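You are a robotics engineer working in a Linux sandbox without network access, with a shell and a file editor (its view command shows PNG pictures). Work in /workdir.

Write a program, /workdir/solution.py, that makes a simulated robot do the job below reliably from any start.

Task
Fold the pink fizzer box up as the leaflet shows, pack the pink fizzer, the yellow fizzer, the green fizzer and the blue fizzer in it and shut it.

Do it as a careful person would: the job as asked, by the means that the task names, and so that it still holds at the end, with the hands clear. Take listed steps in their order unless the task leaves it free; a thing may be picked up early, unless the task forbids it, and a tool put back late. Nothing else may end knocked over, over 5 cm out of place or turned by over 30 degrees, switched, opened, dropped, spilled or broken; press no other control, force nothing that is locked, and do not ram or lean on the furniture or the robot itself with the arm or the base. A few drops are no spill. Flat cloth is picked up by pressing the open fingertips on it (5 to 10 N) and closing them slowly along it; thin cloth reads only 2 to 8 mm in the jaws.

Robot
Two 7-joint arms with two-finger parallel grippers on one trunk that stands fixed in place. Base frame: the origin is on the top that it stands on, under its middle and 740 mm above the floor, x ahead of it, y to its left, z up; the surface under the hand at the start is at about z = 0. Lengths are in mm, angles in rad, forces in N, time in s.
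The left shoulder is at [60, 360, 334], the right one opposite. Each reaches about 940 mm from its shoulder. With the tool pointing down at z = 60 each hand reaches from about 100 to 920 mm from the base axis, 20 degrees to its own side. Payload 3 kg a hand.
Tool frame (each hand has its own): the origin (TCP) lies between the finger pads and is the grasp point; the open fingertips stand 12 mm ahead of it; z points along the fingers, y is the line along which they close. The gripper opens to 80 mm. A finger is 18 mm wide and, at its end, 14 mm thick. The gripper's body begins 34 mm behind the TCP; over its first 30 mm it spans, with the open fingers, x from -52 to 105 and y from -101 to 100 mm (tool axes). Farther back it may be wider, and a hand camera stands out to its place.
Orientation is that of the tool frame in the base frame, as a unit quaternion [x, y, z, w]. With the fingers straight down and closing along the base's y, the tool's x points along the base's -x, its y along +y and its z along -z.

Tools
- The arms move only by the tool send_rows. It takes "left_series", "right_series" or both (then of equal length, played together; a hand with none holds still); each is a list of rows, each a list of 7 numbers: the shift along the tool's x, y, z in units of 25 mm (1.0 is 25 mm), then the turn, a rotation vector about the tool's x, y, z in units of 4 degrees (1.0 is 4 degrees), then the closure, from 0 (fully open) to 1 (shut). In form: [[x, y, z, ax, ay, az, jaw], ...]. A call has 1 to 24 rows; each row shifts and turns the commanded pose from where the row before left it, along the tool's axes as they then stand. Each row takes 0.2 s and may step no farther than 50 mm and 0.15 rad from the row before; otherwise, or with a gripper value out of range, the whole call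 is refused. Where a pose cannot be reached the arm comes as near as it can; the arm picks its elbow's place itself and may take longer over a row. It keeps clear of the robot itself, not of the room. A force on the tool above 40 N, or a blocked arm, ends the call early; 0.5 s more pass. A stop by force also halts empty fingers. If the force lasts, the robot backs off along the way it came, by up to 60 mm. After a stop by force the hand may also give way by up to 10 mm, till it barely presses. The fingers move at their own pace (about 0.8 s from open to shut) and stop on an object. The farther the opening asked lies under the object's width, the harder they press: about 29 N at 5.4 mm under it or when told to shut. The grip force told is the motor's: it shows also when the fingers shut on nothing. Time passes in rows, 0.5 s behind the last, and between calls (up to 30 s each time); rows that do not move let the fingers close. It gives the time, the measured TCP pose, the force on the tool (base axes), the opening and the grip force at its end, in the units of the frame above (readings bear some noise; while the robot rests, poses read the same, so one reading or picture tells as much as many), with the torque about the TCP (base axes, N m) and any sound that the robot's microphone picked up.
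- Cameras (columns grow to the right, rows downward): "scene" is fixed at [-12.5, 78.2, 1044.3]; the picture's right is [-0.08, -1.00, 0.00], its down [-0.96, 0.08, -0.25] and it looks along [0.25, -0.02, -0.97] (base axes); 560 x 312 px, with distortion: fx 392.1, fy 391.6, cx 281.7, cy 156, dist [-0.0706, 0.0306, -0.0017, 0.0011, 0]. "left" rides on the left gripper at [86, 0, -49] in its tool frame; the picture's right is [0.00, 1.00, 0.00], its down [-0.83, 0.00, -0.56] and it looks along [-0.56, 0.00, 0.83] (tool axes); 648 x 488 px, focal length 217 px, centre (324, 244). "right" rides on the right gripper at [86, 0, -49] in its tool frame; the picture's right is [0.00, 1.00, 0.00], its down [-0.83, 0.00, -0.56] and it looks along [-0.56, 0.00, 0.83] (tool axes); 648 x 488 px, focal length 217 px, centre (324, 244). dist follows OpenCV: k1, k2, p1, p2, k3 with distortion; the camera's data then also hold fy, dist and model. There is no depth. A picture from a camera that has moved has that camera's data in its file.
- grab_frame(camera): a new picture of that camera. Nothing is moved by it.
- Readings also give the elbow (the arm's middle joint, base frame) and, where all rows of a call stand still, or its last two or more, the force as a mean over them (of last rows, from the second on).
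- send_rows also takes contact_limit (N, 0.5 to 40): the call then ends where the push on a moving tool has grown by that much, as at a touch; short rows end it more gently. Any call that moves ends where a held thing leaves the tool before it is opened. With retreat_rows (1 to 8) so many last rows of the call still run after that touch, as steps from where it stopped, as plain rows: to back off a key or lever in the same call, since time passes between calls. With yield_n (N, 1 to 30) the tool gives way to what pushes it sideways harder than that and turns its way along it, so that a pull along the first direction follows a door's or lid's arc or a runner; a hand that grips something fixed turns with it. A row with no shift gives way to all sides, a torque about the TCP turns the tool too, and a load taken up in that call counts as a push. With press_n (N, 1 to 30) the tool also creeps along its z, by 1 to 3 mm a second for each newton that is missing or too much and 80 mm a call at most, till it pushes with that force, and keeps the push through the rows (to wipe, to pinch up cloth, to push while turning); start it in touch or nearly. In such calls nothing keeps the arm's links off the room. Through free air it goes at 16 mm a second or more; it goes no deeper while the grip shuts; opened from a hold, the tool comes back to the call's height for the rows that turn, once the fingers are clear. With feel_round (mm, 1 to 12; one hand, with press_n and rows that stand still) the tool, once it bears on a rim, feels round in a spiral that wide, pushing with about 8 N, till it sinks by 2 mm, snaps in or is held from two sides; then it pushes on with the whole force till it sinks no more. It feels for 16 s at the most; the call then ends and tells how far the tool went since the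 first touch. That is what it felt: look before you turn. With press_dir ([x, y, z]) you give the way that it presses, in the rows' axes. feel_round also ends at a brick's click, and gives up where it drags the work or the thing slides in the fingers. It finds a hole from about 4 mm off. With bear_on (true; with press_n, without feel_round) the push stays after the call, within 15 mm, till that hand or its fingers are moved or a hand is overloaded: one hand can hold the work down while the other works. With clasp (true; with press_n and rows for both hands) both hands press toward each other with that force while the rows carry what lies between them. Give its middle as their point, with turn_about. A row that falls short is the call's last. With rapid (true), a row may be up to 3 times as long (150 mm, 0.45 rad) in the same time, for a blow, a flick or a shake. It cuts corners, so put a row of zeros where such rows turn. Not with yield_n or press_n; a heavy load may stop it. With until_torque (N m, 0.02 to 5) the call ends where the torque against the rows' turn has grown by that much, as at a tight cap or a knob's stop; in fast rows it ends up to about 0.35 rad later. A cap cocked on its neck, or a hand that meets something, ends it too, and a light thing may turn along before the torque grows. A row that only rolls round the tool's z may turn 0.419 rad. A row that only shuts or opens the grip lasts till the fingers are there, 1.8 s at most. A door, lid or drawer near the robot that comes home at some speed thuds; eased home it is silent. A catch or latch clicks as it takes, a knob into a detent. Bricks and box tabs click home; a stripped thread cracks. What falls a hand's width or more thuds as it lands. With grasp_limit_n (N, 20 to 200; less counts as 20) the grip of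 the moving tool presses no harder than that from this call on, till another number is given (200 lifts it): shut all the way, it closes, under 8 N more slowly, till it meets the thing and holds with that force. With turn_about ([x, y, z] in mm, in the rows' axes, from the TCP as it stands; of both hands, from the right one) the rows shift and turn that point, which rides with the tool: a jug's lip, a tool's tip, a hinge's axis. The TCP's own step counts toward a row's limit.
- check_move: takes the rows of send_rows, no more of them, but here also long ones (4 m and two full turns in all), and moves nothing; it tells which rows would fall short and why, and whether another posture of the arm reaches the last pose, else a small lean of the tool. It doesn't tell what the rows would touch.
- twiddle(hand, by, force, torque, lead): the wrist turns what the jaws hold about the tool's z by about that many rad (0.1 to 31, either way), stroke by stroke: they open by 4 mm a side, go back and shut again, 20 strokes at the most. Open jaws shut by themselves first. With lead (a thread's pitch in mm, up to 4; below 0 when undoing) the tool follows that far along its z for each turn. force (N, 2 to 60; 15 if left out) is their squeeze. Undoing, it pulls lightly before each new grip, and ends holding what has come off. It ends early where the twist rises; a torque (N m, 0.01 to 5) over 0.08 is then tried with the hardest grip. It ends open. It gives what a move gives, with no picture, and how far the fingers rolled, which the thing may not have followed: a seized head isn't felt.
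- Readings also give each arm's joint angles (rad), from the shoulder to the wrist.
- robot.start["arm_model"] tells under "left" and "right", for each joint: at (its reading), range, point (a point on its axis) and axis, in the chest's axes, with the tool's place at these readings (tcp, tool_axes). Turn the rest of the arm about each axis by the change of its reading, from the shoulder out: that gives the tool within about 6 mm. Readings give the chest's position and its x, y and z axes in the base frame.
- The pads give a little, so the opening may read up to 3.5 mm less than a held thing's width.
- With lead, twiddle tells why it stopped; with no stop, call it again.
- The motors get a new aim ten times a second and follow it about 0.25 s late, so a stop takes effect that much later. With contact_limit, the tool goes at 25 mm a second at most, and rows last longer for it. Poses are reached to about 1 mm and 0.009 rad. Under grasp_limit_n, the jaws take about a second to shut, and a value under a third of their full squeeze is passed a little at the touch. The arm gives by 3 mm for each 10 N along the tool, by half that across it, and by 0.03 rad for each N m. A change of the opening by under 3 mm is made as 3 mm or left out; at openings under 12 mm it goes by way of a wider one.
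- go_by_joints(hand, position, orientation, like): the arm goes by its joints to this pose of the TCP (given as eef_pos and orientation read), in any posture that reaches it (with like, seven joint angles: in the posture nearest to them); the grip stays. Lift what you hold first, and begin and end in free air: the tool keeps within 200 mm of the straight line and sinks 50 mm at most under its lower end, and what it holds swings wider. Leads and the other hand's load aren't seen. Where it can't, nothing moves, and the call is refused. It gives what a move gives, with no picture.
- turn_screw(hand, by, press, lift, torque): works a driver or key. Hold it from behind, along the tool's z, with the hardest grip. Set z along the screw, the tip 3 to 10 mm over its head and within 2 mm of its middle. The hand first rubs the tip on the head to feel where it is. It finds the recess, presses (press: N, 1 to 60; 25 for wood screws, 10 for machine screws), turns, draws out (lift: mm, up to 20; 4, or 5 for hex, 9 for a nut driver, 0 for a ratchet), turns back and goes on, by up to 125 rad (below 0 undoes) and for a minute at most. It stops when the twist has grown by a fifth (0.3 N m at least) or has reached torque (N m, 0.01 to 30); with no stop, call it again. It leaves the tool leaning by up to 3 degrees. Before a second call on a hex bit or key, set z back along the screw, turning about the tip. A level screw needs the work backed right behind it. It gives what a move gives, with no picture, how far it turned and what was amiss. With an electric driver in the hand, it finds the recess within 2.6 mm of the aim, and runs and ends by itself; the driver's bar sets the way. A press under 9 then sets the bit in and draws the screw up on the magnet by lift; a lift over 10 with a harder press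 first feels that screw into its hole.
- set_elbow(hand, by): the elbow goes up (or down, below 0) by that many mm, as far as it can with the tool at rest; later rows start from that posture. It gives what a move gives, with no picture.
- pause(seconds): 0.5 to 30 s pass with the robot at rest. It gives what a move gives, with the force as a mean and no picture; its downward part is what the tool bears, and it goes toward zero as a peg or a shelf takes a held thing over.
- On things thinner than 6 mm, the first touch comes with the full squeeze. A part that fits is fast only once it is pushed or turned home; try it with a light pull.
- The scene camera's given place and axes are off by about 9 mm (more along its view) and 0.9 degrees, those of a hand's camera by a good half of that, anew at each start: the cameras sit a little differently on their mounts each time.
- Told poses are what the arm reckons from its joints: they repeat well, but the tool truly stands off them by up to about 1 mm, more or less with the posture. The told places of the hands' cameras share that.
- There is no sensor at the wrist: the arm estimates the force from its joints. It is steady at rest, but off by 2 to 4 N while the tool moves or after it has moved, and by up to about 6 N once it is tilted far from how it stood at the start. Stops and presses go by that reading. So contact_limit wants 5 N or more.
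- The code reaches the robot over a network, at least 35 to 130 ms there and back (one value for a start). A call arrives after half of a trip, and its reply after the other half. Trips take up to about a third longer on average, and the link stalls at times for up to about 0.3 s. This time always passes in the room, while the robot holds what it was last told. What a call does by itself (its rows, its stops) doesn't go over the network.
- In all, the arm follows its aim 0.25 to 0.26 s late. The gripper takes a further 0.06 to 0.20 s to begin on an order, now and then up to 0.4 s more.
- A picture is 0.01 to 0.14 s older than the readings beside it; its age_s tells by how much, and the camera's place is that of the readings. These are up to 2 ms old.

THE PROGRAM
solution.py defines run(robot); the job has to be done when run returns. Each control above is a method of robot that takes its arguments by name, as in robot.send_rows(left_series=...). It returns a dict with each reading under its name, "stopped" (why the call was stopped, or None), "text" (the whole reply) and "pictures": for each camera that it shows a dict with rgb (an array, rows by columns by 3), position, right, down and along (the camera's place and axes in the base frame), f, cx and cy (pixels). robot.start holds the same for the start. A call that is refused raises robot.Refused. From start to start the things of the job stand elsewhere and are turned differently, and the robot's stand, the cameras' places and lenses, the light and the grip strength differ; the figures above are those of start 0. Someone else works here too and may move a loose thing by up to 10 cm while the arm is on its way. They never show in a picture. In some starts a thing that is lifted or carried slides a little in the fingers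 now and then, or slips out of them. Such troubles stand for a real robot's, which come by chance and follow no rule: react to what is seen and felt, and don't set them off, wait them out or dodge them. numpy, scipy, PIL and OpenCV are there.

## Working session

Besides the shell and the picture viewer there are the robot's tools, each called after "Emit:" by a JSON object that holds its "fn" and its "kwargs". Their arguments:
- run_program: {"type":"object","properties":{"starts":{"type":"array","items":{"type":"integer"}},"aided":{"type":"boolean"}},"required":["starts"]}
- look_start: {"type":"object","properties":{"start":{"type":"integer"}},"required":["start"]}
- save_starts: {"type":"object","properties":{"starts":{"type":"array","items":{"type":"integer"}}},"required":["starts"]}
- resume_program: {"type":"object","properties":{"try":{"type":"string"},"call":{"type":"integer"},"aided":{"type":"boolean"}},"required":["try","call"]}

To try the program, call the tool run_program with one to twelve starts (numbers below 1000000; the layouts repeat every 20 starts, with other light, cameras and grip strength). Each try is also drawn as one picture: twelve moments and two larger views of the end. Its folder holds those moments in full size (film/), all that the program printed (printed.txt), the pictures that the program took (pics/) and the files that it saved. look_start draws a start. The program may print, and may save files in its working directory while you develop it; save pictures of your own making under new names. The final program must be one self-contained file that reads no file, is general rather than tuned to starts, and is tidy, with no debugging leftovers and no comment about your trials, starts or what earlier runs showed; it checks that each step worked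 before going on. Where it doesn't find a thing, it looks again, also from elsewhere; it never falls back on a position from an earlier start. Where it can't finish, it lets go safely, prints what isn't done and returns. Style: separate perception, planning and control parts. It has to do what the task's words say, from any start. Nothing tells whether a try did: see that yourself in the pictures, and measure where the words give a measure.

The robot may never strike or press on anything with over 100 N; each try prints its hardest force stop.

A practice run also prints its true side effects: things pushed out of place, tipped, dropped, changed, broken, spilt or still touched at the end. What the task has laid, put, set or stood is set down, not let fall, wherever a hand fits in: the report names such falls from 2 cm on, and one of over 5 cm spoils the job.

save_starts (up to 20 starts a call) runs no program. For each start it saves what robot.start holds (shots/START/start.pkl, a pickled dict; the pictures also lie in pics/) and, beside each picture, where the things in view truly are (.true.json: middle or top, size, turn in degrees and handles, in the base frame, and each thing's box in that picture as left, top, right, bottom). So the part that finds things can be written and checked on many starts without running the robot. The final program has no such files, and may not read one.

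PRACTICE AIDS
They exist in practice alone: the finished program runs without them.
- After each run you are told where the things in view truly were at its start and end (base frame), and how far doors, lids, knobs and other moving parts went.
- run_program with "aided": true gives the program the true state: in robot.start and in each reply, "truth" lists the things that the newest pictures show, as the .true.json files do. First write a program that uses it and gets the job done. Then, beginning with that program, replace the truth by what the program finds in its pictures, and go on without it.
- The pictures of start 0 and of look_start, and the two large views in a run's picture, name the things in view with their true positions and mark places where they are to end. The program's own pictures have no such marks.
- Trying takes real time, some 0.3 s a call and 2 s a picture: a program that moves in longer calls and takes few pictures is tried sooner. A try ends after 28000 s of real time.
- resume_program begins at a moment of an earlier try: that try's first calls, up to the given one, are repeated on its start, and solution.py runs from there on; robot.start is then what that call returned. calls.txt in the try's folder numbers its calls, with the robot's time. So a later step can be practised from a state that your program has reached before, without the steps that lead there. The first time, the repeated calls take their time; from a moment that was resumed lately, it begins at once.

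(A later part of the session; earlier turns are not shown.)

```bash
cd /workdir && cat src/30_planning.py
```

```text
# ======================================================================================
# Planning: which hand does what and in which posture, and where the box should lie
# ======================================================================================

TRAVEL_HEIGHT = 250.0
WATCH = {"left": tool_at((350, 130, TRAVEL_HEIGHT), 90, -15),
         "right": tool_at((400, -220, TRAVEL_HEIGHT), -90, -15)}
SURVEY = [{hand: tool_at((x, y * side - 20, 340), camera * side, -18) for hand, side in OWN_SIDE.items()}
          for x, y, camera in ((400, 230, 180), (380, 190, 90), (410, 200, 10))]
ASIDE = {hand: tool_at((330, 330 * side, 400), 90 * side) for hand, side in OWN_SIDE.items()}
AWAY = {hand: tool_at((340, 640 * side, 400), 90 * side) for hand, side in OWN_SIDE.items()}

# Until the table has been seen, its far part counts as taken up to the leaflet's height.
UNSEEN = [(x, y, z) for y in range(-700, 800, 25) for x in range(500, 701, 25)
          for z in np.arange(LEAFLET[2], 600 if x == 700 else 270, 25)]


class Trouble(Exception):
    """A step could not be planned or did not go as planned."""


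def manners(spins=(0, 180), leans=(0,)):
    """Ways of holding the hand, turned and leant about its fingertips, that do the same work."""
    return [Pose((0, 0, TIP - 6.5 * abs(sind(lean))), turn(UP, spin) @ turn((0, 1, 0), lean))
            @ Pose((0, 0, -TIP)) for spin in spins for lean in leans]


def held(pose, manner):
    return (pose @ manner).opened(pose.width)


def entry_over(hand, pose, alone):
    """Where a hand travels to before it comes down to a pose: above it, and away from the shoulders."""
    x, y, z = pose.p * (1, OWN_SIDE[hand], 1)
    if z >= TRAVEL_HEIGHT:
        return pose
    inward = np.clip(255 - np.hypot(x - 60, y + 360), 25, 75) * OWN_SIDE[hand]
    return pose.raised_to(TRAVEL_HEIGHT).moved(alone * np.clip(280 - x, 0, 90), inward)


@dataclass
class Role:
    """One hand's part in a step: its key poses, in a frame that is fixed to the box."""

    frame: Pose
    keys: list
    manners: list = field(default_factory=manners)
    hand_gap: float = 10.0      # how near this hand may come to the other hand


@dataclass
class Course:
    """One way for one arm to play a role."""

    hand: str
    manner: Pose
    entry: Pose
    posture: np.ndarray     # at the entry
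    spheres: np.ndarray     # by pose: the entry, halfway down, then the role's keys
    merit: float


def goals_of(cast):
    return {course.hand: (course.entry, course.posture) for course in cast}


def arm_gaps(first, second, hand_gap=np.inf):
    """The least gap between two arms for each pair of their sphere sets.

    The two hands themselves don't count as long as they stay `hand_gap` apart.
    """
    a, b = first.reshape(-1, 3), second.reshape(-1, 3)
    squares = (a * a).sum(1)[:, None] + (b * b).sum(1) - 2 * a @ b.T
    count, links = len(Arm.RADII), len(Arm.LINKS)
    gaps = np.sqrt(np.abs(squares)).reshape(-1, count, len(b) // count, count)
    gaps -= (Arm.RADII[:, None] + Arm.RADII)[:, None]
    hands = gaps[:, links:, :, links:]
    hands[hands > hand_gap] = np.inf
    return gaps.min(1).min(-1).reshape(first.shape[:-2] + second.shape[:-2])


class Planner:
    def __init__(self, start):
        self.arms = {hand: Arm(hand, start) for hand in HANDS}
        self.watching = {hand: self.easy_posture(hand, WATCH[hand]) for hand in HANDS}
        self.aside = {hand: self.easy_posture(hand, ASIDE[hand]) for hand in HANDS}
        self.failed = []        # courses that the robot could not follow
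        self.set_obstacles(UNSEEN)

    def set_obstacles(self, points):
        """Takes the surface points of all that must not be touched; adds the trunk."""
        self.obstacles = cKDTree(np.vstack([points, TRUNK]))
        self.idle = {hand: [replace(course, merit=course.merit - 60 * i)
                            for i, pose in enumerate((WATCH, ASIDE, AWAY))
                            for course in self.courses(hand, [pose[hand]], [Pose()])] for hand in HANDS}

    def clearance(self, spheres):
        distance = self.obstacles.query(spheres, distance_upper_bound=120)[0]
        return (distance - Arm.RADII).min(-1)

    def courses(self, hand, keys, choices, spare=0, alone=True):
        """The best ways for an arm to go through these poses, in any of these manners."""
        arm, entry = self.arms[hand], entry_over(hand, keys[0], alone)
        starts = []
        for manner in choices:
            if any(course.hand == hand and np.linalg.norm(course.entry.p - entry.p) < 20
                   and np.linalg.norm(spin_between(course.entry, held(entry, manner))) < 0.1
                   for course in self.failed):
                continue
            q = arm.postures(held(entry, manner), 90)
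            q = q[(abs(q[:, 0] - 0.8) < 1.7) & (abs(q[:, 2]) < 1.3) & (abs(q[:, 4]) < 1.75)
                  & (arm.margin(q) > 0.22 + 0.02 * spare)]
            starts += [(manner, posture) for posture in q[::1 + len(q) // 8]]
        if not starts:
            return []
        poses = [entry, Pose((entry.p + keys[0].p) / 2, entry.R)] + keys
        offsets = np.array([manner.p for manner, _ in starts])
        track = [np.array([posture for _, posture in starts])]
        for a, b in zip(poses, poses[1:]):
            track.append(arm.follow(track[-1], b.apply(offsets) - a.apply(offsets), spin_between(a, b)))
        track = np.array(track)
        spheres = arm.spheres(track).astype(np.float32)
        margin, room = arm.margin(track).min(0), self.clearance(spheres).min(0)
        heights = (spheres[..., 2] - Arm.RADII).min(0)
        good = ((margin > 0.12 + 0.07 * spare) & (room > 8 + 6 * spare)
                & (abs(np.diff(track, axis=0)).max((0, 2)) < 1.6) & (arm.reserve(track).min(0) > 0.1)
                & ((arm.slack(track) > 0.04) | (abs(track[..., 2]) < 0.9)).all(0)
                & (heights[:, :len(Arm.LINKS)].min(1) > 55) & (heights[:, :-2].min(1) > 5))
        merit = (100 * np.minimum(margin, 0.4) + 0.6 * np.minimum(room, 40)
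                 + 100 * np.minimum(arm.slack(track).min(0), 0) - 8 * abs(track[..., [2, 4]]).max(0).sum(1))
        return [Course(hand, manner, held(entry, manner), posture, spheres[:, i], merit[i])
                for i, (manner, posture) in enumerate(starts) if good[i]]

    def cast(self, frame, roles, spare=0):
        """Gives each role a hand and a posture. Returns the two hands' courses, or None.

        The higher `spare`, the more room has to be left to spare.
        """
        casts, hand_gap = [], min(role.hand_gap for role in roles)
        keys = [[frame @ role.frame @ key for key in role.keys] for role in roles]
        for hand in HANDS:
            if len(roles) > 1 and (keys[0][0].p[1] - keys[1][0].p[1]) * OWN_SIDE[hand] < -140:
                continue
            firsts = self.courses(hand, keys[0], roles[0].manners, spare, len(roles) == 1)
            seconds = firsts and (self.idle[OTHER[hand]] if len(roles) == 1 else
                                  self.courses(OTHER[hand], keys[1], roles[1].manners, spare, False))
            if not seconds:
                continue
            a, b = (np.array([course.spheres for course in courses]) for courses in (firsts, seconds))
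            gaps = np.min([arm_gaps(a[:, i], b[:, i], hand_gap) for i in (0, 1, 2, -1)], 0)
            merit = np.add.outer(*([course.merit for course in courses] for courses in (firsts, seconds)))
            hope = np.where(gaps < 12 + 8 * spare, -np.inf, merit + np.minimum(gaps, 70))
            for index in np.argsort(-hope, None)[:min(12, np.isfinite(hope).sum())]:
                i, j = np.unravel_index(index, hope.shape)
                gap = min(gaps[i, j], arm_gaps(a[i, 2:], b[j, 2:], hand_gap).min())
                if gap >= 12 + 8 * spare:
                    casts.append((merit[i, j] + min(gap, 70), (firsts[i], seconds[j])))
        for _, cast in sorted(casts, key=lambda entry: -entry[0])[:4]:
            if self.route(self.watching, goals_of(cast))[1] > 3:
                return cast
        return None

    def suits(self, box, step, spare):
        """Whether a step can be done where the box lies. If it can be had, the place should also
        leave the box room to give way, and be near a station before the first fold."""
        if spare > 0.7 and (self.obstacles.query(box.edge_points(10))[0].min() < 15
                            or max(box.folds.values()) < 10 and apart(box.place, *step.stations) > 100 - 40 * spare):
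            return False
        return self.cast(box.frame, step.roles(box), spare) is not None

    def way_up(self, now, rises):
        """The shifts by which the hands best rise by so much, away from all that is near."""
        sideways = np.array([0 * UP] + [length * heading(azimuth) for length in (35, 80)
                                        for azimuth in range(0, 360, 45)])
        shifts = {hand: sideways * (rises[hand] > 0) + rises[hand] * UP for hand in HANDS}
        postures = {hand: np.tile(now[hand], (len(sideways), 1)) for hand in HANDS}
        merit = np.add.outer(*[0.1 * (sideways[:, 1] * OWN_SIDE[hand]).clip(None, 0)
                               - 0.1 * np.linalg.norm(sideways, axis=1) for hand in HANDS])
        for _ in range(4):
            spheres, room = [], []
            for hand, arm in self.arms.items():
                postures[hand] = arm.follow(postures[hand], shifts[hand] / 4)
                spheres.append(arm.spheres(postures[hand]))
                shoulder = np.linalg.norm(spheres[-1] - self.arms[OTHER[hand]].shoulder, axis=2) - Arm.RADII
                joints = np.min([arm.margin(postures[hand]), 0.1 + arm.slack(postures[hand]),
                                 arm.reserve(postures[hand])], 0)
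                room.append(np.min([self.clearance(spheres[-1]), shoulder.min(1) - 130, 200 * joints], 0))
            least = np.minimum(arm_gaps(*spheres), np.minimum.outer(*room))
            merit -= 0.1 * np.maximum(0, 35 - least) ** 2
        best = np.unravel_index(merit.argmax(), merit.shape)
        return {hand: shifts[hand][i] for hand, i in zip(HANDS, best)}

    def way_out(self, now, goals):
        """The straight shift of one hand that does most to clear the route to `goals`, and that hand."""
        shifts = np.array([length * heading(azimuth) + rise * UP for length in (70, 160)
                           for azimuth in range(0, 360, 45) for rise in (-40, 60)])
        rated = []
        for hand, arm in self.arms.items():
            still, track = self.arms[OTHER[hand]].spheres(now[OTHER[hand]]), [np.tile(now[hand], (len(shifts), 1))]
            for _ in range(6):
                track.append(arm.follow(track[-1], shifts / 6))
            spheres = arm.spheres(np.array(track))
            gaps = np.minimum(arm_gaps(spheres, still), self.clearance(spheres))
            good = ((gaps[1:] > np.minimum(gaps[0], 15)).all(0) & (spheres[-1, :, -1, 2] > 190)
                    & (np.min([limit(track[-1]) for limit in (arm.margin, arm.slack, arm.reserve)], 0) > 0.1))
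            for shift, posture in zip(shifts[good], track[-1][good]):
                gap = self.route({**now, hand: posture}, goals)[1]
                rated.append((min(gap, 15) + 0.1 * shift[1] * OWN_SIDE[hand], hand, shift))
        return max(rated, key=lambda entry: entry[0], default=(0, HANDS[0], 30 * UP))[1:]

    def easy_posture(self, hand, pose):
        """The posture for a pose in free air with the elbow upright."""
        q = self.arms[hand].postures(pose, 300)
        q = q[(abs(q[:, 0] - 0.8) < 1.9) & (self.arms[hand].margin(q) > 0.22)]
        if not len(q):
            raise Trouble("a pose is out of reach")
        return q[np.argmin(abs(q[:, 2]) + 0.3 * abs(q[:, 4]))]

    def route(self, now, goals, barred=()):
        """Orders the joint moves to `goals` (hand: pose and posture), stepping aside if need be.

        The first move is to none of the `barred` poses. Returns the moves and the least gap.
        """
        direct = [(hand, *goal) for hand, goal in goals.items()]
        aside = [(hand, ASIDE[hand], self.aside[hand]) for hand in goals]
        best = (), -np.inf
        for count in range(len(aside) + 1):
            for first, then in itertools.product(itertools.permutations(aside, count),
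                                                 itertools.permutations(direct)):
                state, least = dict(now), -np.inf if (first + then)[0][1] in barred else np.inf
                for hand, _, posture in first + then:
                    swept = self.arms[hand].spheres(np.linspace(state[hand], posture, 16)[1:])
                    still = self.arms[OTHER[hand]].spheres(state[OTHER[hand]])
                    least = min(least, arm_gaps(swept, still).min(), self.clearance(swept).min())
                    state[hand] = posture
                if least > best[1]:
                    best = first + then, least
            if best[1] > 8:
                break
        return best


def plan_grasps(planner, centre, around, rim, spare):
    """The best few grasps of a fizzer: within an arm's reach, and clear of the points around it.

    The tray's rim is so low that a finger may also come to stand on it.
    """
    around, rim, rated = cKDTree(around), cKDTree(rim), []
    fingers = [(0, sign * y, z) for sign in (1, -1) for y, z in ((35, TIP - 3), (41, -5), (47, -25))]
    for camera, lean in itertools.product(range(0, 360, 15), (0, 16, -16, -30)):
        grasp = tool_at(centre - (3.5 - 0.06 * abs(lean)) * UP, camera, lean, width=56)
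        body = around.query(grasp.apply([bead for _, bead, _ in Arm.HAND[:-2]]))[0]
        room = min(around.query(grasp.apply(fingers))[0].min() - 10,
                   (body - Arm.RADII[len(Arm.LINKS):-2]).min() + 6)
        if room > 8 * spare - 2:
            merits = [course.merit for hand in HANDS for course in
                      planner.courses(hand, [grasp.raised_to(60), grasp.raised_to(80)], [Pose()], spare)]
            if merits:
                rated.append((max(merits) + 6 * min(room, 7) - 0.8 * abs(lean)
                              + 3 * np.clip(rim.query(grasp.apply(fingers))[0].min(), 9, 17), grasp))
    grasps = []
    for _, grasp in sorted(rated, key=lambda entry: -entry[0]):
        if all(grasp.R[:, 0] @ other.R[:, 0] < 0.7 for other in grasps):
            grasps.append(grasp)
    return grasps[:4]


class Floor:
    """The room that the blank has on the table, by its place (x, y, yaw)."""

    LOW, CELL, SHAPE = np.array([-200, -800, 0]), np.array([10, 10, 5]), (110, 170, 72)

    def __init__(self, obstacles, box, margin):
        """Below zero, `margin` lets the blank brush past things. What it covers already counts as free."""
        points, cell = box.placed((0, 0, 0)).edge_points(25), self.CELL[0]
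        covers = [np.unique(np.rint(points @ turn(UP, yaw)[:2].T / cell).astype(int), axis=0)
                  for yaw in range(0, 360, self.CELL[2])]
        taken = np.zeros(self.SHAPE[:2], np.uint8)
        taken[self.cells(obstacles[obstacles[:, 2] < 70])[:2]] = 1
        if margin < 0:
            taken = cv2.erode(np.uint8(ndimage.binary_fill_holes(cv2.dilate(taken, disc(2)))), disc(3))
        i, j, k = self.cells(box.place)
        cv2.fillConvexPoly(taken, cv2.convexHull(np.int32(covers[k][:, ::-1] + (j, i))), 0)
        distance = np.pad(ndimage.distance_transform_edt(1 - taken) * cell, 32)
        self.room = np.dstack([np.min([distance[i:i + self.SHAPE[0], j:j + self.SHAPE[1]] for i, j in cover + 32], 0)
                               for cover in covers])
        self.margin = max(margin, cell)

    def cells(self, places):
        i, j, k = np.moveaxis(np.rint((places - self.LOW) / self.CELL).astype(int), -1, 0)
        return i.clip(0, self.SHAPE[0] - 1), j.clip(0, self.SHAPE[1] - 1), k % self.SHAPE[2]

    def explore(self, place, stations, ways, barred, depth=6):
        """Searches breadth first where the blank gets by sliding along parts of the ways.

        It goes on from the places nearest to the `stations` and from a sample of the others.
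        `ways` holds shifts in the blank's own frame, by way and stride; `barred` holds places, each
        with a mask of the shifts that can't be made near it. Returns the places found and, for
        each, the way and stride of all its slides.
        """
        places, paths, found, trails = np.array([place], float), np.zeros((1, 0, 2), int), [], []
        seen = np.zeros(np.array(self.SHAPE) // 2, bool)
        for _ in range(depth):
            x, y, yaw = places.T[..., None, None]
            ends = np.stack([x + cosd(yaw) * ways[..., 0] - sind(yaw) * ways[..., 1],
                             y + sind(yaw) * ways[..., 0] + cosd(yaw) * ways[..., 1],
                             yaw + ways[..., 2]], -1)
            least = np.minimum(self.margin, self.room[self.cells(places)])[:, None, None]
            clear = np.minimum.accumulate(self.room[self.cells(ends)] >= least, -1)
            clear &= (abs(ends[..., 0] - 360) < 160) & (abs(ends[..., 1]) < 330)
            for near, mask in barred:
                clear[apart(places, near) < (45 if found else 1)] &= ~mask
            stride, origin, way = np.nonzero(np.moveaxis(clear, 2, 0))
            cells = np.ravel_multi_index(np.array(self.cells(ends[origin, way, stride])) // 2, seen.shape)
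            cells, new = np.unique(cells, return_index=True)
            new = new[~seen.flat[cells]]
            seen.flat[cells] = True
            places = ends[origin[new], way[new], stride[new]]
            paths = np.hstack([paths[origin[new]], np.c_[way, stride][new, None]])
            found.append(places)
            trails += list(paths)
            order, beam = np.argsort(apart(places, *stations)), 600000 // ways.size
            order = np.r_[order[:beam], order[beam::1 + len(order) // beam]]
            places, paths = places[order], paths[order]
        return np.vstack(found), trails


def plan_slide(planner, floor, box, steps, slides, spare, patience):
    """The first of the slides that lead to a place where the arms have room for one of the steps, or None.

    It tries so many places at the most, beginning at the steps' stations.
    """
    def playable(slide, at, way=np.zeros((1, 3))):
        return planner.cast(at.frame, replace(slide, way=way).roles(at), min(spare, 0)) is not None

    def roomy(place):
        if apart(place, *cramped) < 12 + 0.25 * len(cramped) or len(cramped) > patience:
            return False
        if any(planner.suits(box.placed(place), step, spare + 0.6) for step in steps):
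            return True
        cramped.append(place)
        return False

    def snag_in(trail):
        at, mask = box, np.zeros(ways.shape[:2], bool)
        for way, stride in trail:
            if not playable(slides[way], at, ways[way, :stride + 1]):
                mask[way, 2 * stride // 3:] = True
                if not playable(slides[way], at):
                    mask[[slide.spot is slides[way].spot for slide in slides]] = True
                return at.place, mask
            at = at.slid(ways[way, stride])
        return None

    ways, stations, cramped, barred = np.array([slide.way for slide in slides]), steps[0].stations, [box.place], []
    while len(barred) < 60:
        places, trails = floor.explore(box.place, stations, ways, barred)
        cost = [70 * len(trail) for trail in trails] + 0.25 * apart(places, box.place) + apart(places, *stations)
        clear = floor.room[floor.cells(places)] >= floor.margin
        best = next((i for i in np.argsort(cost) if clear[i] and roomy(places[i])), None)
        if best is None:
            break
        barred.append(snag_in(trails[best]))
        if barred[-1] is None:
            way, stride = trails[best][0]
            log('   slide',way,stride,'to',places[best],'in',len(trails[best]),'tested',len(cramped),len(barred),'level',spare,floor.margin)  # DEV
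            return replace(slides[way], way=ways[way, :min(stride + 1, 16)])
    return None


def plan_move(planner, box, steps, kinds):
    """One of the steps, or else a slide of the box that makes room for them; with less to spare if need be."""
    for spare, margin, patience in ((0.8, 22, 40), (0.8, 10, 40), (0, 10, 200), (-0.7, -10, 300)):
        for step in steps:
            if planner.suits(box, step, spare):
                return step
        floor = Floor(planner.obstacles.data, box, margin)
        for slides in filter(None, [kind.choices(box) for kind in kinds]):
            slide = plan_slide(planner, floor, box, steps, slides, spare, patience)
            if slide:
                return slide
    raise Trouble("no place was found where the arms have room")
```

```bash
cd /workdir && cat src/40_control.py src/60_job.py
```

```text
# ======================================================================================
# Control: the two hands, driven by poses
# ======================================================================================

STIFFNESS = 2.6     # N for each mm by which a hand is aimed into what it touches


class Halted(Trouble):
    """A move ended early."""


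def row_between(start, goal):
    """The row that takes a hand from one aim to the next."""
    return np.r_[(goal.p - start.p) @ start.R / 25, np.degrees(spin_between(start, goal)) @ start.R / 4,
                 np.clip(1 - goal.width / WIDE, 0, 1)].tolist()


class Drive:
    """Turns poses in the base frame into the robot's calls and keeps its readings."""

    def __init__(self, robot):
        self.robot, self.reading, self.heard = robot, robot.start, ""
        self.aims = {hand: self.pose(hand) for hand in HANDS}

    def pose(self, hand):
        return Pose(self.reading[f"{hand}_eef_pos"],
                    Rotation.from_quat(self.reading[f"{hand}_orientation"]).as_matrix(),
                    self.reading[f"{hand}_width"])

    def force(self, hand):
        return np.array(self.reading[f"{hand}_ft_force"])

    def postures(self):
        return {hand: np.array(self.reading[f"{hand}_joint angles"]) for hand in HANDS}

    def picture(self, camera):
        return self.robot.grab_frame(camera=camera)["pictures"][camera]

    def move(self, paths, step=40.0, despite=("blocked",), **options):
        """Takes each hand through its poses, `step` mm a row, and goes on `despite` some stops."""
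        aims, restarts = self._subdivide(paths, step), 0
        while aims:
            batch, done = [dict(self.aims)] + aims[:24], 24
            self.aims.update(batch[-1])
            try:
                self._call(self.robot.send_rows, **options,
                           **{f"{hand}_series": [row_between(a[hand], b[hand]) for a, b in zip(batch, batch[1:])]
                              for hand in paths})
            except Halted as halt:
                row, restarts = re.match(r"stopped in row (\d+)", str(halt)), restarts + 1
                if not row or restarts > 5 or not any(words in str(halt) for words in despite):
                    raise
                done = int(row[1]) - 1
            aims = self._subdivide({hand: [aim[hand] for aim in aims[done:]] for hand in paths}, step)

    def _subdivide(self, paths, step):
        """The hands' aims row by row; they keep in step with each other."""
        aims = [self.aims]
        for goals in zip(*paths.values()):
            legs = [(hand, aims[-1][hand], goal) for hand, goal in zip(paths, goals)]
            count = int(np.ceil(max(max(np.linalg.norm(goal.p - start.p) / step,
                                        np.linalg.norm(spin_between(start, goal)) / 0.13, 1)
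                                    for _, start, goal in legs) - 1e-6))
            for part in np.arange(1, count + 1) / count:
                aims.append({hand: start.toward(goal, part) for hand, start, goal in legs})
        return aims[1:]

    def by_joints(self, hand, pose, posture):
        if abs(self.postures()[hand] - posture).max() > 0.02:
            self.aims[hand] = pose.opened(self.aims[hand].width)
            self._call(self.robot.go_by_joints, hand=hand, position=pose.p.tolist(),
                       orientation=Rotation.from_matrix(pose.R).as_quat().tolist(),
                       like=posture.tolist())

    def wait(self, seconds):
        self._call(self.robot.pause, seconds=seconds)

    def _call(self, control, **arguments):
        try:
            self.reading = control(**arguments)
            self.heard += self.reading["text"]
            stop = self.reading["stopped"]
            shortfall = next((line for line in self.reading["text"].splitlines() if "out of reach" in line), "")
        except self.robot.Refused as refusal:
            stop, shortfall = f"refused: {refusal}", ""
        for hand in HANDS:
            if stop and "out of reach" not in stop:
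                aim = self.pose(hand)
            else:
                aim = self._true_aim(hand, f"{hand} hand" in shortfall)
            self.aims[hand] = aim.opened(self.aims[hand].width)
        if shortfall or stop:
            raise Halted(shortfall or stop)

    def _true_aim(self, hand, fell_short):
        """The robot may cut rows short without a word. That shows as a lag that no force explains."""
        aim, pose, force = self.aims[hand], self.pose(hand), self.force(hand)
        load = np.linalg.norm(force)
        if (not fell_short and np.linalg.norm(pose.p - aim.p) < 2.5 + load / 2
                and np.degrees(np.linalg.norm(spin_between(pose, aim))) < 2 + load / 5):
            return aim
        log('   resync', hand, pose.p - aim.p, force, '%.1f' % np.degrees(np.linalg.norm(spin_between(pose, aim))))  # DEV
        return pose.moved(*-force * (1 - 3 / max(load, 3)) / STIFFNESS)


@dataclass(eq=False)
class Hand:
    """A hand as a step sees it: in the frame of its role, whatever the manner in which it is held."""

    drive: Drive
    name: str
    frame: Pose
    manner: Pose

    def outward(self, pose):
        return held(self.frame @ pose, self.manner)

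    def inward(self, pose):
        return held(self.frame.inverse() @ pose, self.manner.inverse())

    @property
    def aim(self):
        return self.inward(self.drive.aims[self.name])

    @property
    def pose(self):
        return self.inward(self.drive.pose(self.name))

    @property
    def force(self):
        return self.frame.R.T @ self.drive.force(self.name)

    def picture(self):
        return self.drive.picture(self.name)

    def go(self, *poses, **options):
        together({self: poses}, **options)

    def grip(self, width):
        self.go(self.aim.opened(width))

    def skim(self, poses, **options):
        """Goes through poses just above the table, and a little higher if a finger catches on it."""
        try:
            self.go(*poses, **options)
        except Halted as halt:
            if "force" not in str(halt):
                raise
            reached = np.argmin([np.linalg.norm(pose.p - self.pose.p) for pose in poses])
            self.go(self.aim.moved(z=2), *[pose.moved(z=1) for pose in poses[reached:]], **options)

    def touch(self, pose, force=6):
        """Goes down toward a pose until something bears the hand. Returns the height that is left."""
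        try:
            self.go(pose, step=2, contact_limit=force)
        except Halted as halt:
            if "left the tool" in str(halt):
                raise
        return self.pose.p[2] - pose.p[2]

    def press(self, pose, force):
        """Comes down to a pose in touch and bears on it."""
        self.go(pose.moved(z=14), step=25)
        idle = self.force[2]
        self.go(pose.moved(z=-0.6 * force / STIFFNESS), step=3)
        missing = force - (self.force[2] - idle)
        if missing > 0.85 * force:
            raise Trouble("the hand found nothing to bear on")
        self.go(self.aim.moved(z=-missing / STIFFNESS), step=2)


def together(paths, **options):
    drive = next(iter(paths)).drive
    drive.move({hand.name: [hand.outward(pose) for pose in poses]
                for hand, poses in paths.items()}, **options)


# ======================================================================================
# The job
# ======================================================================================

RAISE_LID = [RaiseWall("back wall", word) for word in HANDS]
SHUT = [Shut(word) for word in HANDS]
# The stages in the leaflet's order. Within a stage, a group comes after the groups before it.
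FOLDING = {
    "the sides are not folded up":
        [[FoldAgainstStop(f"{word} side", f"{OTHER[word]} side", (148, 81, 72), (320, -188, 176), (320, -180, 2))
          for word in HANDS]],
    "the ears are not turned in": [FoldEar.choices()],
    "the front wall is not latched":
        [[RaiseWall("front wall", word) for word in HANDS], [RollFront(word) for word in HANDS]],
    "the lid's wings and flap are not folded":
        [[FoldAgainstStop(f"{word} lid wing", f"{OTHER[word]} lid wing", (161, 88, 87), (322, 0, 175))
          for word in HANDS] + [FoldAgainstStop("lid flap", "front wall", (96, 62, 40), (345, -60, 190))]],
}
MOST_TRIES, MOST_MOVES = 7, 40


class Job:
    def __init__(self, robot):
        self.drive, self.planner, self.eyes = Drive(robot), Planner(robot.start), Eyes()
        self.tries, self.set_down, self.false_alarm = Counter(), set(), False

    def travel(self, goals):
        """Takes the arms through free air to `goals`, by another route where one is refused."""
        barred = []
        for _ in range(8):
            moves, gap = self.planner.route(self.drive.postures(), goals, barred)
            if gap < -8:
                hand, shift = self.planner.way_out(self.drive.postures(), goals)
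                log('   way out', hand, shift, '%.0f' % gap)  # DEV
                with suppress(Halted):
                    self.drive.move({hand: [self.drive.aims[hand].moved(*shift)]}, step=25)
                barred = []
                continue
            try:
                for hand, pose, posture in moves:
                    self.drive.by_joints(hand, pose, posture)
                return
            except Halted:
                barred.append(pose)
        raise Trouble("there is no clear way for the arms")

    def climb(self, rises):
        shifts = self.planner.way_up(self.drive.postures(), rises)
        paths = {hand: [self.drive.aims[hand].moved(*shifts[hand]).opened(WIDE)] for hand in HANDS}
        try:
            self.drive.move(paths, step=30)
        except Halted:
            for hand in HANDS:
                with suppress(Halted):
                    self.drive.move({hand: paths[hand]}, step=30)

    def let_go(self):
        """Opens the fingers wherever they may be pinching the card."""
        aims = self.drive.aims
        with suppress(Halted):
            self.drive.move({hand: [aim.opened(max(aim.width, 30))] for hand, aim in aims.items()})

    def rise(self):
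        """Takes the hands straight up out of the box, then apart to the travel height."""
        aims = self.drive.aims
        if min(aim.p[2] for aim in aims.values()) < 70:
            with suppress(Halted):
                self.drive.move({hand: [aims[hand].raised_to(75)] for hand in HANDS}, step=25)
        for _ in range(3):
            rises = {hand: max(0, TRAVEL_HEIGHT - aims[hand].p[2]) for hand in HANDS}
            if max(rises.values()) > 15:
                self.climb(rises)

    def views_from(self, poses):
        self.travel({hand: (pose, self.planner.easy_posture(hand, pose)) for hand, pose in poses.items()})
        return [self.eyes.view(hand, self.drive.picture(hand)) for hand in HANDS]

    def survey(self):
        """Looks the table over from several sides, and from farther out if something is missing."""
        with suppress(Halted):
            self.drive.move({hand: [self.drive.aims[hand].raised_to(350)] for hand in HANDS})
        views = [view for poses in SURVEY for view in self.views_from(poses)]
        for poses in (WATCH, ASIDE, AWAY):
            views += self.views_from(poses)
            if self.eyes.survey(views):
                self.planner.set_obstacles(self.eyes.obstacles)
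                return
        raise Trouble("the flat box, the leaflet and the four fizzers were not all found")

    def look(self, expected, fizzers):
        """Finds the box again, and the fizzers if asked; from elsewhere too where that isn't sure."""
        self.rise()
        views, found = [], False
        for poses in (WATCH, *SURVEY, ASIDE, AWAY):
            views += self.views_from(poses)
            if not found:
                box, sureness = self.eyes.find_box(views, expected)
                seen(box, sureness)  # DEV
                found = sureness > (0.88 if len(views) < 8 else 0.65)
                if found:
                    self.eyes.move_box(box)
            if found and (not fizzers or self.eyes.find_fizzers(views)):
                self.planner.set_obstacles(self.eyes.obstacles)
                return
        raise Trouble(f"{'a fizzer' if found else 'the box'} was not found again")

    def attempt(self, step):
        """Brings the hands to a step, plays it unless the box has been moved, and looks at what came of it."""
        box, roles = self.eyes.box, step.roles(self.eyes.box)
        cast = self.planner.cast(box.frame, roles) or self.planner.cast(box.frame, roles, -0.7)
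        expected, alarm = box, False
        if not cast:
            raise Trouble(f"the arms have no room for {step.title}")
        log('==', step.title, step.way[-1] if hasattr(step, 'way') else '', *[c.hand[0] + mn(c.manner) for c in cast])  # DEV
        try:
            self.travel(goals_of(cast))
            hands = [Hand(self.drive, course.hand, box.frame @ role.frame, course.manner)
                     for course, role in zip(cast, roles)]
            together({hand: [role.keys[0].raised_to(90)] for hand, role in zip(hands, roles)}, step=25)
            jq(self)  # DEV
            if isinstance(step, Pack):
                self.set_down.discard(step.colour)
            elif not self.false_alarm:
                alarm = not self.eyes.box_has_stayed([self.eyes.view(hand.name, hand.picture()) for hand in hands])
            if not alarm:
                expected = step.outcome(box)
                step.play(box, *hands)
            if isinstance(step, Pack):
                self.set_down.add(step.colour)
        except Trouble as trouble:
            print(f"While {step.title}: {trouble}")
            log('   TROUBLE', str(trouble)[:60])  # DEV
            if re.search("out of reach|blocked|no clear way", str(trouble)):
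                self.planner.failed += [course for course in cast[:len(roles)]
                                        if f"{OTHER[course.hand]} hand" not in str(trouble)]
            self.let_go()
        self.look(expected, isinstance(step, Pack) or step in RAISE_LID)
        self.false_alarm = alarm and apart(box.place, self.eyes.box.place) < 4

    def uncover(self):
        """Frees the blank of cloth that it would otherwise drag along."""
        for again in (False, True, True):
            step, obstacles = Uncover.needed(self.eyes.box, self.eyes.fixed, again), self.eyes.obstacles
            if not step:
                return
            cloth = np.linalg.norm(obstacles - self.eyes.box.frame.apply(step.spot.p), axis=1) < 170
            self.planner.set_obstacles(obstacles[~cloth])
            self.attempt(step)
            self.survey()

    def work_off(self, due_steps):
        """Does steps, sliding the box to where there is room for them, until none is due."""
        for _ in range(MOST_MOVES):
            steps = due_steps()
            if not steps:
                return
            step = plan_move(self.planner, self.eyes.box, steps, (Drag, Shove))
            self.tries[step.title] += step in steps
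            if self.tries[step.title] > MOST_TRIES:
                break
            self.attempt(step)
        raise Trouble(f"{step.title} did not work")

    def first_due(self, groups):
        due = [[step for step in group if step.due(self.eyes.box, self.tries[step.title])] for group in groups]
        return next(filter(None, due), [])

    def due_packing(self):
        """A fizzer in the box comes first if it is in the way or was not set down there."""
        inside = [colour for colour in COLOURS if self.eyes.box.holds(self.eyes.fizzers[colour])]
        for colour in inside:
            if colour not in self.set_down or colour in Pack.misplaced(self.eyes):
                steps = Pack.choices(self.eyes, self.planner, colour)
                if steps and self.tries[steps[0].title] < MOST_TRIES - 2:
                    return steps
        waiting = [colour for colour in COLOURS if colour not in inside]
        for spare, colour in itertools.product((0, -0.7), waiting):
            steps = Pack.choices(self.eyes, self.planner, colour, spare)
            if steps:
                return steps
        if waiting:
            raise Trouble(f"no hand gets at the {waiting[0]} fizzer")
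        return []


def run(robot):
    job = Job(robot)
    stages = {lack: partial(job.first_due, groups) for lack, groups in FOLDING.items()}
    stages["the fizzers are not all packed"] = lambda: job.first_due([RAISE_LID]) or job.due_packing()
    stages["the lid is not shut"] = partial(job.first_due, [RAISE_LID, SHUT])
    try:
        resume(job, stages)  # DEV
        job.survey()
        job.uncover()
        for lack in list(stages):
            job.work_off(stages[lack])
            del stages[lack]
        print("The box is folded, packed and shut.")
    except Trouble as trouble:
        job.let_go()
        job.rise()
        print(f"Stopped, because {trouble}. Not done: {'; '.join(stages)}.")
        log('GIVE UP', trouble)  # DEV
```

```bash
cd /workdir && grep -n "" runs/119_start145/log.txt | grep -B8 -A10 "n=532" | cut -c1-260; echo; grep -B10 -A22 "n=655" runs/119_start141/log.txt | cut -c1-260; cat runs/119_start141/printed.txt | cut -c1-400 | tail; cat dev/env.py | head -70
```

```text
169:  up r[18.7 -0.2 17.8] w80 F[23  4  8] fl=30
170:  up r[15.1 -0.2 23. ] w80 F[20  2 11] fl=40
171:  prised fl=17 box=351,-49,2/-167/0
172:  fold r[-8.8  0.5 28.7] w40 F[5 0 0] l[13.2 -0.3  4.6] w60 F[ 3  1 -1] fl=106 box=351,-48,2/-167/0
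173:seen n=525 0.98 (352,-49,193) fl=62 | err [1.  0.6 0.1]
174:== raising the back wall  rc la
175:   gap 199 l m0.62 room -4 r m0.66 room 43
176:   stayed [-0.5 -0.1 -0. ] 0.97
177:   HALT n=532 stopped in row 3 (left hand): the force on the tool passed its limit at 40 N (the readings are from  [-1  0 -1] [ 0 -2 -1]
178:   TROUBLE stopped in row 3 (left hand): the force on the tool passed i
179:seen n=538 0.99 (351,-49,192) | err [ 0.9  0.8 -0. ]
180:   fizzers p[  87 -360] y[  54 -293] g[  22 -396] b[ -14 -328]
181:   slide 194 4 to [ 306.9 -121.2  183. ] in 1 tested 4 2 level 0.8 22
182:== dragging the box to where the arms have room [ 60.  60. -10.] lc ra
183:   gap 41 l m0.65 room inf r m0.46 room inf
184:   stayed [-0.2 -0.1  0.7] 0.81
185:  dragged l[63.5 70.2 15.6] w3 F[0 0 1] fl=62 box=306,-122,2/-177/0
186:seen n=555 0.99 (306,-121,183) | err [0.5 0.5 0.2]
187:== raising the back wall  ra la

== shutting the lid  rc la
   gap 270 l m0.68 room -5 r m0.43 room 58
   stayed [-0.  -0.2 -0.1] 0.94
  held l[ -9.8 -98.6  50.8] w80 F[ 2  4 15] box=351,-91,2/-171/0
  over r[-24.8   0.1  81.1] w80 F[-2  3  1] l[-10.  -98.7  50.7] w80 F[ 2  4 15] bw=91 lid=49
  cupped r[-32.9   0.2  55.3] w80 F[0 4 2] l[ 44.3 -98.7 100.9] w80 F[ 2  3 -1] lid=62 box=348,-80,2/-167/0
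  flap r[-35.1   0.   54. ] w80 F[ 4  2 -2] l[ -6.3 -99.2  61.7] w80 F[5 2 2] lid=71 fl=106 box=345,-91,2/-171/0
  flap r[-37.9   0.6  51.5] w80 F[3 2 0] l[ -7.8 -98.9  54.2] w80 F[4 4 1] lid=74 fl=116 box=345,-89,2/-171/0
  flap r[-39.7   0.8  50. ] w80 F[4 2 4] l[ -7.1 -98.8  50.7] w80 F[3 1 0] lid=77 fl=122
  in r[-36.2   0.3  47.3] w80 F[-1  4  1] l[ 16.8 -98.7  52.3] w80 F[-1  1  1] bw=86 lid=84 fl=90
   HALT n=655 stopped in row 5 (left hand): the force on the tool passed its limit at 40 N (the readings are from  [-2  1  1] [3 1 0]
   TROUBLE stopped in row 5 (left hand): the force on the tool passed i
seen n=662 0.98 (345,-88,189) bw=86 lid=85 fl=86 Lw=93 | err [0.2 0.2 0.3]
   slide 168 1 to [320.1 -92.9 557.8] in 1 tested 1 2 level 0.8 22
== dragging the box to where the arms have room [25.5  0.   8.5] lc ra
   gap 57 l m0.59 room inf r m0.46 room inf
   stayed [0.7 0.3 0.1] 0.94
   HALT n=668 stopped in row 3 (left hand): the force on the tool passed its limit at 40 N (the readings are from  [-1  1  2] [ 4  1 -1]
   TROUBLE stopped in row 3 (left hand): the force on the tool passed i
seen n=675 0.98 (345,-89,189) lid=96 | err [0.7 0.5 0.6]
While shutting the lid: stopped in row 5 (left hand): the force on the tool passed its limit at 40 N (the readings are from after the stop); the commanded pose is now the measured one
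While dragging the box to where the arms have room: stopped in row 3 (left hand): the force on the tool passed its limit at 40 N (the readings are from after the stop); the commanded pose is now the measured one
The box is folded, packed and shut.
import glob,sys,os,pickle
os.environ['OPENBLAS_NUM_THREADS']='1'
os.chdir('/workdir'); sys.path.insert(0,'dev')
exec(compile(''.join(open(f).read() for f in sorted(glob.glob('src/[1-6]*.py')))+open('dev/shim.py').read().replace("open('log.txt','w')","sys.stdout").replace("'shots.pkl'","os.devnull").replace("'looks.pkl'","os.devnull"),'solution.py','exec'))
from lay import layout
def start(s): return pickle.load(open(f'shots/{s}/start.pkl','rb'))
def world(s):
    T=layout(s); P=Planner(start(s)); P.set_obstacles(true_obstacles(T)); t=T['pink fizzer box']
    return P,Box(*t['centre'][:2],t['yaw'])
class W:
    def __init__(s,st,f={}): s.st,s.f=st if isinstance(st,list) else [st],f
    def ok(s,P,b):
        b=b.folded(s.f); return any(P.cast(b.frame,t.roles(b),SP[0]) for t in s.st)
def fmap(P,b,steps,fds,xs=range(480,239,-30),ys=range(90,-241,-30)):
    from multiprocessing import Pool
    global _cell
    FL=Floor(P.obstacles.data,b)
    def _cell(a):
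        c=replace(b,x=a[0],y=a[2],yaw=a[1]+90)
        return '.' if FL.room[FL.cells(c.place)]<15 else '%x'%sum(2**i for i,s in enumerate(steps) if s.ok(P,c))
    with Pool(2) as p:
        for x in xs: print(x,*[''.join(p.map(_cell,[(x,fd,y) for y in ys])) for fd in fds])
def desc(c):
    return '--' if not c else '%s%s,%s/%d'%(c[0].hand[0],mn(c[0].manner),mn(c[1].manner),arm_gaps(c[0].spheres[2:],c[1].spheres[2:]).min())
def explain(P,b,roles): return [[len(P.courses(h,[b.frame@r.frame@k for k in r.keys],r.manners)) for h in HANDS] for r in roles]
SP=[2]
def why(P,hand,keys,manner):
    arm=P.arms[hand]; out=[]
    for k in [entry_over(hand,keys[0])]+keys:
        q=arm.postures(held(k,manner),90); n0=len(q)
        q=q[(abs(q[:,0]-.8)<1.7)&(abs(q[:,2])<1.3)&(abs(q[:,4])<1.75)]
        if not len(q): out.append('%d/0'%n0); continue
        m=arm.margin(q); r=P.clearance(arm.spheres(q)); i=np.argmax(np.minimum(m*100,r)); 
        j=np.argmin(np.minimum(q[i]-arm.limits[:,0],arm.limits[:,1]-q[i]))
        out.append('%d/%d m%.2f(j%d) r%.0f'%(n0,len(q),m[i],j+1,min(r[i],99)))
    return out
class FakeDrive:
    reading={'time_s':0}
    def picture(s,c): return {}
def eyes_of(s):
    TRUTH.clear(); TRUTH.update(layout(s)); e=TrueEyes({}); e.look(FakeDrive()); return e
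READY={n:90. for n in CREASES}|{'back wall':40,'lid':10,'lid flap':60}
def calls(run): return pickle.load(open(glob.glob(f'runs/{run}/calls.pkl')[0],'rb'))
def find(run,n):
    L=[l.split() for l in open(f'runs/{run}/calls.txt')]; return sum('grab' not in ' '.join(l) for l in L if l[0].isdigit() and 0<int(l[0])<=n)-1
def show(run,n,a=-2,b=2):
    C=calls(run); P,_=world(int(run.split('start')[1])%20); i0=find(run,n)
    for i in range(i0+a,min(len(C),i0+b)):
        k,kw,q,p=C[i]; S={h:P.arms[h].spheres(q[h]) for h in HANDS}
        D=np.linalg.norm(S['left'][:,None]-S['right'],axis=2)-Arm.RADII[:,None]-Arm.RADII; a=np.unravel_index(D.argmin(),D.shape)
        T=cKDTree(TRUNK); tr={h:(T.query(S[h])[0]-Arm.RADII)[3:] for h in HANDS}
        print(i-i0,k,''.join(x[0] for x in kw if 'series' in x) or kw.get('hand'),'gap %.0f'%D.min(),int(a[0]),int(a[1]),*['%s %s q%s tr%.0f(%d)'%(h[0],p[h][0].round().astype(int),np.array2string(q[h],precision=2),tr[h].min(),tr[h].argmin()+3) for h in HANDS])
def shots(run):
    f=open(f'runs/{run}/shots.pkl','rb'); out=[]
    while True:
        try: out.append(pickle.load(f))
        except EOFError: return out
def boxof(T):
    TRUTH.clear(); TRUTH.update(T); return true_box()
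def rgb(s): return cv2.imdecode(s['pic']['rgb'],1)
def sheet(ims,cols,w,labels=None,out='w/a.png'):
    ims=[cv2.resize(np.ascontiguousarray(m if m.ndim==3 else np.dstack([m]*3)),(w,int(m.shape[0]*w/m.shape[1])),interpolation=cv2.INTER_AREA if w<m.shape[1] else cv2.INTER_CUBIC) for m in ims]
    for m,l in zip(ims,labels or []): cv2.putText(m,str(l),(4,14),0,0.45,(255,255,0),1)
    ims+=[0*ims[0]]*(-len(ims)%cols)
    cv2.imwrite(out,np.vstack([np.hstack(ims[i:i+cols]) for i in range(0,len(ims),cols)])[...,::-1])
def proj(pic,P):
    d=np.asarray(P,float)-pic['position']; z=d@pic['along']; return np.stack([d@pic['right'],d@pic['down']],-1)/z[...,None]*pic['f']+(pic['cx'],pic['cy'])
def crop(s,im=None,size=500,m=12):
    p=proj(s['pic'],boxof(s['truth']).edge_points(20)).clip(0,(648,488)); c=(p.min(0)+p.max(0))/2; h=np.ptp(p,axis=0).max()/2+m
    k=size/2/h; M=np.array([[k,0,size/2-k*c[0]],[0,k,size/2-k*c[1]]])
```

```bash
cd /workdir && sed -n 70,140p dev/env.py; grep -n "def jq" -A12 dev/shim.py; grep -n "def true_obstacles" -A25 dev/shim.py; grep -n "class Arm" -A60 src/10_geometry.py
```

```text
    k=size/2/h; M=np.array([[k,0,size/2-k*c[0]],[0,k,size/2-k*c[1]]])
    return cv2.warpAffine(rgb(s) if im is None else im,M,(size,size),flags=cv2.INTER_CUBIC),M
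def exact(T):
    "the true box, its place refined from the panels' rounded middles"
    b=boxof(T); 
    if max(map(abs,b.folds.values()))>1: return b
    mid={'lid':(0,186),'lid flap':(0,272.7),'front wall':(0,-95.5),'back wall':(0,95.5),'left side':(-103.2,0),'right side':(103.2,0),'wall top':(0,-120.5)}
    P=[((0,0),T['pink fizzer box']['centre'][:2])]+[(m,T['pink fizzer box '+n]['centre'][:2]) for n,m in mid.items() if 'pink fizzer box '+n in T]
    f=lambda v:np.concatenate([on_table(*v).apply((*m,0))[:2]-c for m,c in P])
    return b.placed(least_squares(f,b.place,loss='cauchy').x)
def view(s,M=None): return View(s['hand'],{**s['pic'],'rgb':rgb(s)},M[s['hand']] if M else Pose())
def states(run): return pickle.load(open(f'runs/{run}/states.pkl','rb'))
def eyes_at(run,n):
    S=states(run)[n]; e=Eyes(); e.mounts={h:Pose(*m) for h,m in S['mounts'].items()}; e.box=Box(*S['box']); e.tray_rim,e.fixed,e.fizzers=S['tray_rim'],S['fixed'],dict(S['fizzers'])
    e.unsure=set(); P=Planner(start(int(run.split('start')[1])%20)); P.set_obstacles(e.obstacles); return e,P
def plan(obst,boxes,extra=(),k=.4):
    im=np.full((int(900*k),int(1500*k),3),255,np.uint8); px=lambda p:(int((800-p[1])*k),int((800-p[0])*k))
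    for p in obst: cv2.circle(im,px(p),1,(0,0,0) if p[2]<70 else (170,170,170),-1)
    for p in extra: cv2.circle(im,px(p),1,(255,0,0),-1)
    for i,b in enumerate(boxes):
        c=[(220,0,0),(0,160,0),(0,0,255),(200,150,0),(200,0,200),(0,180,180)][i%6]
        for p in b.edge_points(4): im[min(px(p)[1],len(im)-1),px(p)[0]]=c
    return im
def drift(run):
    "aim minus measured after each call, with the call's number"
    C=calls(run); L=[int(l.split()[0]) for l in open(f'runs/{run}/calls.txt') if l.split()[0].isdigit() and 'grab' not in l and int(l.split()[0])>0]
    halts={int(x) for x in re.findall(r'HALT n=(\d+)',open(f'runs/{run}/log.txt').read())}; aim=None; out=[]
    for n,(k,kw,q,p,*_) in zip(L,C):
        if aim is None or n in halts: aim={h:Pose(*p[h]) for h in HANDS}
        elif 'position' in kw: aim[kw['hand']]=Pose(kw['position'],Rotation.from_quat(kw['orientation']).as_matrix())
        else:
            for h in HANDS:
                for r in kw.get(h+'_series',[]): aim[h]=aim[h]@Pose(np.array(r[:3])*25,turn(np.array(r[3:6]),4))
        out.append((n,k,kw.get('hand'),{h:aim[h].p-p[h][0] for h in HANDS},{h:p[h][0] for h in HANDS},{h:np.degrees(np.linalg.norm(spin_between(aim[h],Pose(*p[h])))) for h in HANDS}))
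    return out
import json
def pics(run,a=1,b=10**6):
    out=[]
    for f in sorted(glob.glob(f'runs/{run}/pics/*.json'),key=lambda f:int(os.path.basename(f).split('_')[0])):
        n,h=os.path.basename(f)[:-5].split('_')
        if a<=int(n)<=b and h!='scene': out.append((int(n),h,{**json.load(open(f)),'rgb':cv2.imread(f[:-4]+'png')[...,::-1].copy()}))
    return out
def around_pt(pic,c,r=170,size=420,gain=1.6):
    p=proj(pic,np.array(c,float)); h=r*pic['f']/np.linalg.norm(np.subtract(c,pic['position'])); k=size/2/h
    im=cv2.warpAffine(pic['rgb'],np.array([[k,0,size/2-k*p[0]],[0,k,size/2-k*p[1]]]),(size,size),flags=cv2.INTER_CUBIC)
    return np.uint8((im*gain).clip(0,255))
59:def jq(job):
60-    q=job.drive.postures(); A=job.planner.arms; S={h:A[h].spheres(q[h]) for h in HANDS}
61-    log('   gap %.0f'%arm_gaps(*S.values()),*['%s m%.2f room %.0f'%(h[0],A[h].margin(q[h]),job.planner.clearance(S[h])) for h in HANDS])
62-def mn(m):
63-    y=m.R[:,1]; return 'abcd'[round(np.degrees(np.arctan2(-y[0],y[1]))/90)%4]+('' if m.R[2,2]>.99 else '+-'[int(m.R[2,0]>0)])
13:def true_obstacles(T):
14-    P=[np.array([(730,y,z) for y in range(-700,700,25) for z in range(0,600,25)],float)]
15-    for n,t in T.items():
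16-        if n.startswith('pink fizzer box') or 'size' not in t: continue
17-        a,b,h=t['size']; F=on_table(*t['centre'][:2],t['yaw']); h=t['foot_top_z'][1]
18-        X,Y=[v.ravel() for v in np.meshgrid(np.linspace(-a/2,a/2,int(a/15)+2),np.linspace(-b/2,b/2,41 if h>200 else int(b/15)+2))]
19-        P.append(F.apply(np.c_[X,Y,h*(1-abs(Y)/(b/2)) if h>200 else h+0*X]))
20-    c=(576,-122) if T.get('fizzer tray',{'centre':[0,0]})['centre'][1]>480 else (605,-370)
21-    P+=[np.array(ring((*c,z),r)) for r,z in((105,10),(80,35),(45,50))]
22-    return np.vstack(P)
23-def st(tag,*hands,pt=(0,0,12),full=False):
24-    b=true_box() if 'pink fizzer box' in TRUTH else Box(0,0,0); t=TRUTH.get('pink fizzer box',dict(centre=(0,0,0),yaw=0,tilt=0)); now={SH[n]:round(v) for n,v in b.folds.items()}; now['box']='%d,%d,%d/%d/%d'%(*t['centre'],t['yaw'],t['tilt'])
25-    o=['%s=%s'%(k,v) for k,v in now.items() if (SHOWN.get(k)!=v if k=='box' else abs(SHOWN.get(k,0)-v)>1)]; SHOWN.update({k:now[k] for k in now if '%s=%s'%(k,now[k]) in o})
26-    log(tag,*['%s%s w%.0f F%s'%(h.name[0],h.pose.apply(pt if h is hands[0] else (0,0,12)),h.pose.width,h.force.round().astype(int)) for h in hands],*o)
27-_call=Drive._call
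28-def call(s,control,**kw):
29-    NC[0]+=1
30-    try: _call(s,control,**kw)
31-    except Halted as e: log('   HALT n=%d'%NC[0],str(e).replace(' out of reach, approached as far as the arm can','')[:100],*[s.force(h).round().astype(int) for h in HANDS if 'force' in str(e)]); raise
32-    finally:
33-        note(s.reading); CALLS.append((('rows' if 'left_series' in kw or 'right_series' in kw else 'other'),kw,s.postures(),{h:(s.pose(h).p,s.pose(h).R) for h in HANDS},{h:s.force(h) for h in HANDS},NC[0]))
34-        for l in s.reading.get('text','').split('\n'):
35-            if not l.startswith(('left_','right_','chest','time_s','left joints','right joints','stops so','stopped in','left hand','right hand')): log('   !',l.replace(' out of reach, approached as far as the arm can','')[:130])
36-Drive._call=call
37-def picture(s,c):
38-    NC[0]+=1; r=s.robot.grab_frame(camera=c); note(r); p=r['pictures'][c]
113:class Arm:
114-    """Kinematics of one arm, and its shape as a string of spheres."""
115-
116-    UPPER, FORE, ELBOW, WRIST, REACH = 316.0, 384.0, 82.5, 88.0, 207.0
117-    OFFSETS = np.array([(0, 0, 0), (0, 0, 0), (0, 0, UPPER), (ELBOW, 0, 0),
118-                        (-ELBOW, 0, FORE), (0, 0, 0), (-WRIST, 0, REACH)])
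119-    LINKS = (_beads(0, (0, -72, 0), (0, 72, 0), 74, 3)
120-             + _beads(2, (0, 0, -245), (0, 0, -80), 60, 4)
121-             + _beads(3, (0, -55, 0), (0, 55, 0), 60, 3)
122-             + _beads(4, (0, 0, -300), (0, 0, -220), 60, 3)
123-             + _beads(4, (0, 40, -180), (0, 40, -180), 48, 1)
124-             + _beads(4, (0, 75, -130), (0, 85, -60), 34, 3)
125-             + _beads(4, (0, 50, 0), (0, 80, 0), 52, 2)
126-             + _beads(5, (0, 0, 0), (-40, 0, 0), 50, 2)
127-             + _beads(5, (-88, 0, -36), (-88, 0, 64), 46, 4))
128-    HAND = (_beads(6, (0, -62, -122), (0, -62, -122), 34, 1)
129-            + _beads(6, (0, -72, -60), (0, 72, -60), 31, 7)
130-            + _beads(6, (0, -78, -80), (0, 78, -80), 26, 7)
131-            + _beads(6, (-38, 0, -52), (-38, 0, -72), 22, 2)
132-            + _beads(6, (93, 0, -60), (93, 0, -60), 22, 1)
133-            + _beads(6, (45, 0, -82), (70, 0, -72), 10, 3)
134-            + _beads(6, (0, -47, -10), (0, 47, -10), 14, 2))
135-    RADII = np.array([radius for _, _, radius in LINKS + HAND])
136-
137-    def __init__(self, hand, start):
138-        model = start["arm_model"][hand]
139-        self.shoulder = np.add(start["chest position"], model["point"][0])
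140-        self.limits = np.array(model["range"], float)
141-        self.mirror = -OWN_SIDE[hand]
142-        self.signs = np.array([self.mirror, 1] * 3 + [self.mirror], float)
143-        self.beads = [np.reshape([centre for i, centre, _ in self.LINKS + self.HAND if i == link], (-1, 3))
144-                      * (1, self.mirror, 1) for link in range(7)]
145-
146-    def margin(self, postures):
147-        """How far each posture stays from the nearest joint limit."""
148-        return np.minimum(postures - self.limits[:, 0], self.limits[:, 1] - postures).min(-1)
149-
150-    @staticmethod
151-    def slack(postures):
152-        """How much further the elbow may bend before the robot swings it round."""
153-        return 2.8 - postures[..., 3]
154-
155-    @staticmethod
156-    def reserve(postures):
157-        """How much further the elbow may straighten."""
158-        return postures[..., 3] - 0.75
159-
160-    def frames(self, postures):
161-        """The origin and the axes of each link; the last origin is the TCP."""
162-        q = np.asarray(postures, float) * self.signs
163-        cos, sin = np.cos(q)[..., None], np.sin(q)[..., None]
164-        origin, R, frames = self.shoulder, np.zeros((*q.shape[:-1], 3, 3)) + np.eye(3), []
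165-        for i, offset in enumerate(self.OFFSETS):
166-            origin, c, s = origin + R @ offset, cos[..., i, :], sin[..., i, :]
167-            x, y, z = np.moveaxis(R, -1, 0)
168-            R = np.stack((c * x - s * z, y, s * x + c * z) if i % 2 else
169-                         (c * x + s * y, c * y - s * x, z), -1)
170-            frames.append((origin, R))
171-        return frames
172-
173-    def spheres(self, postures):
```

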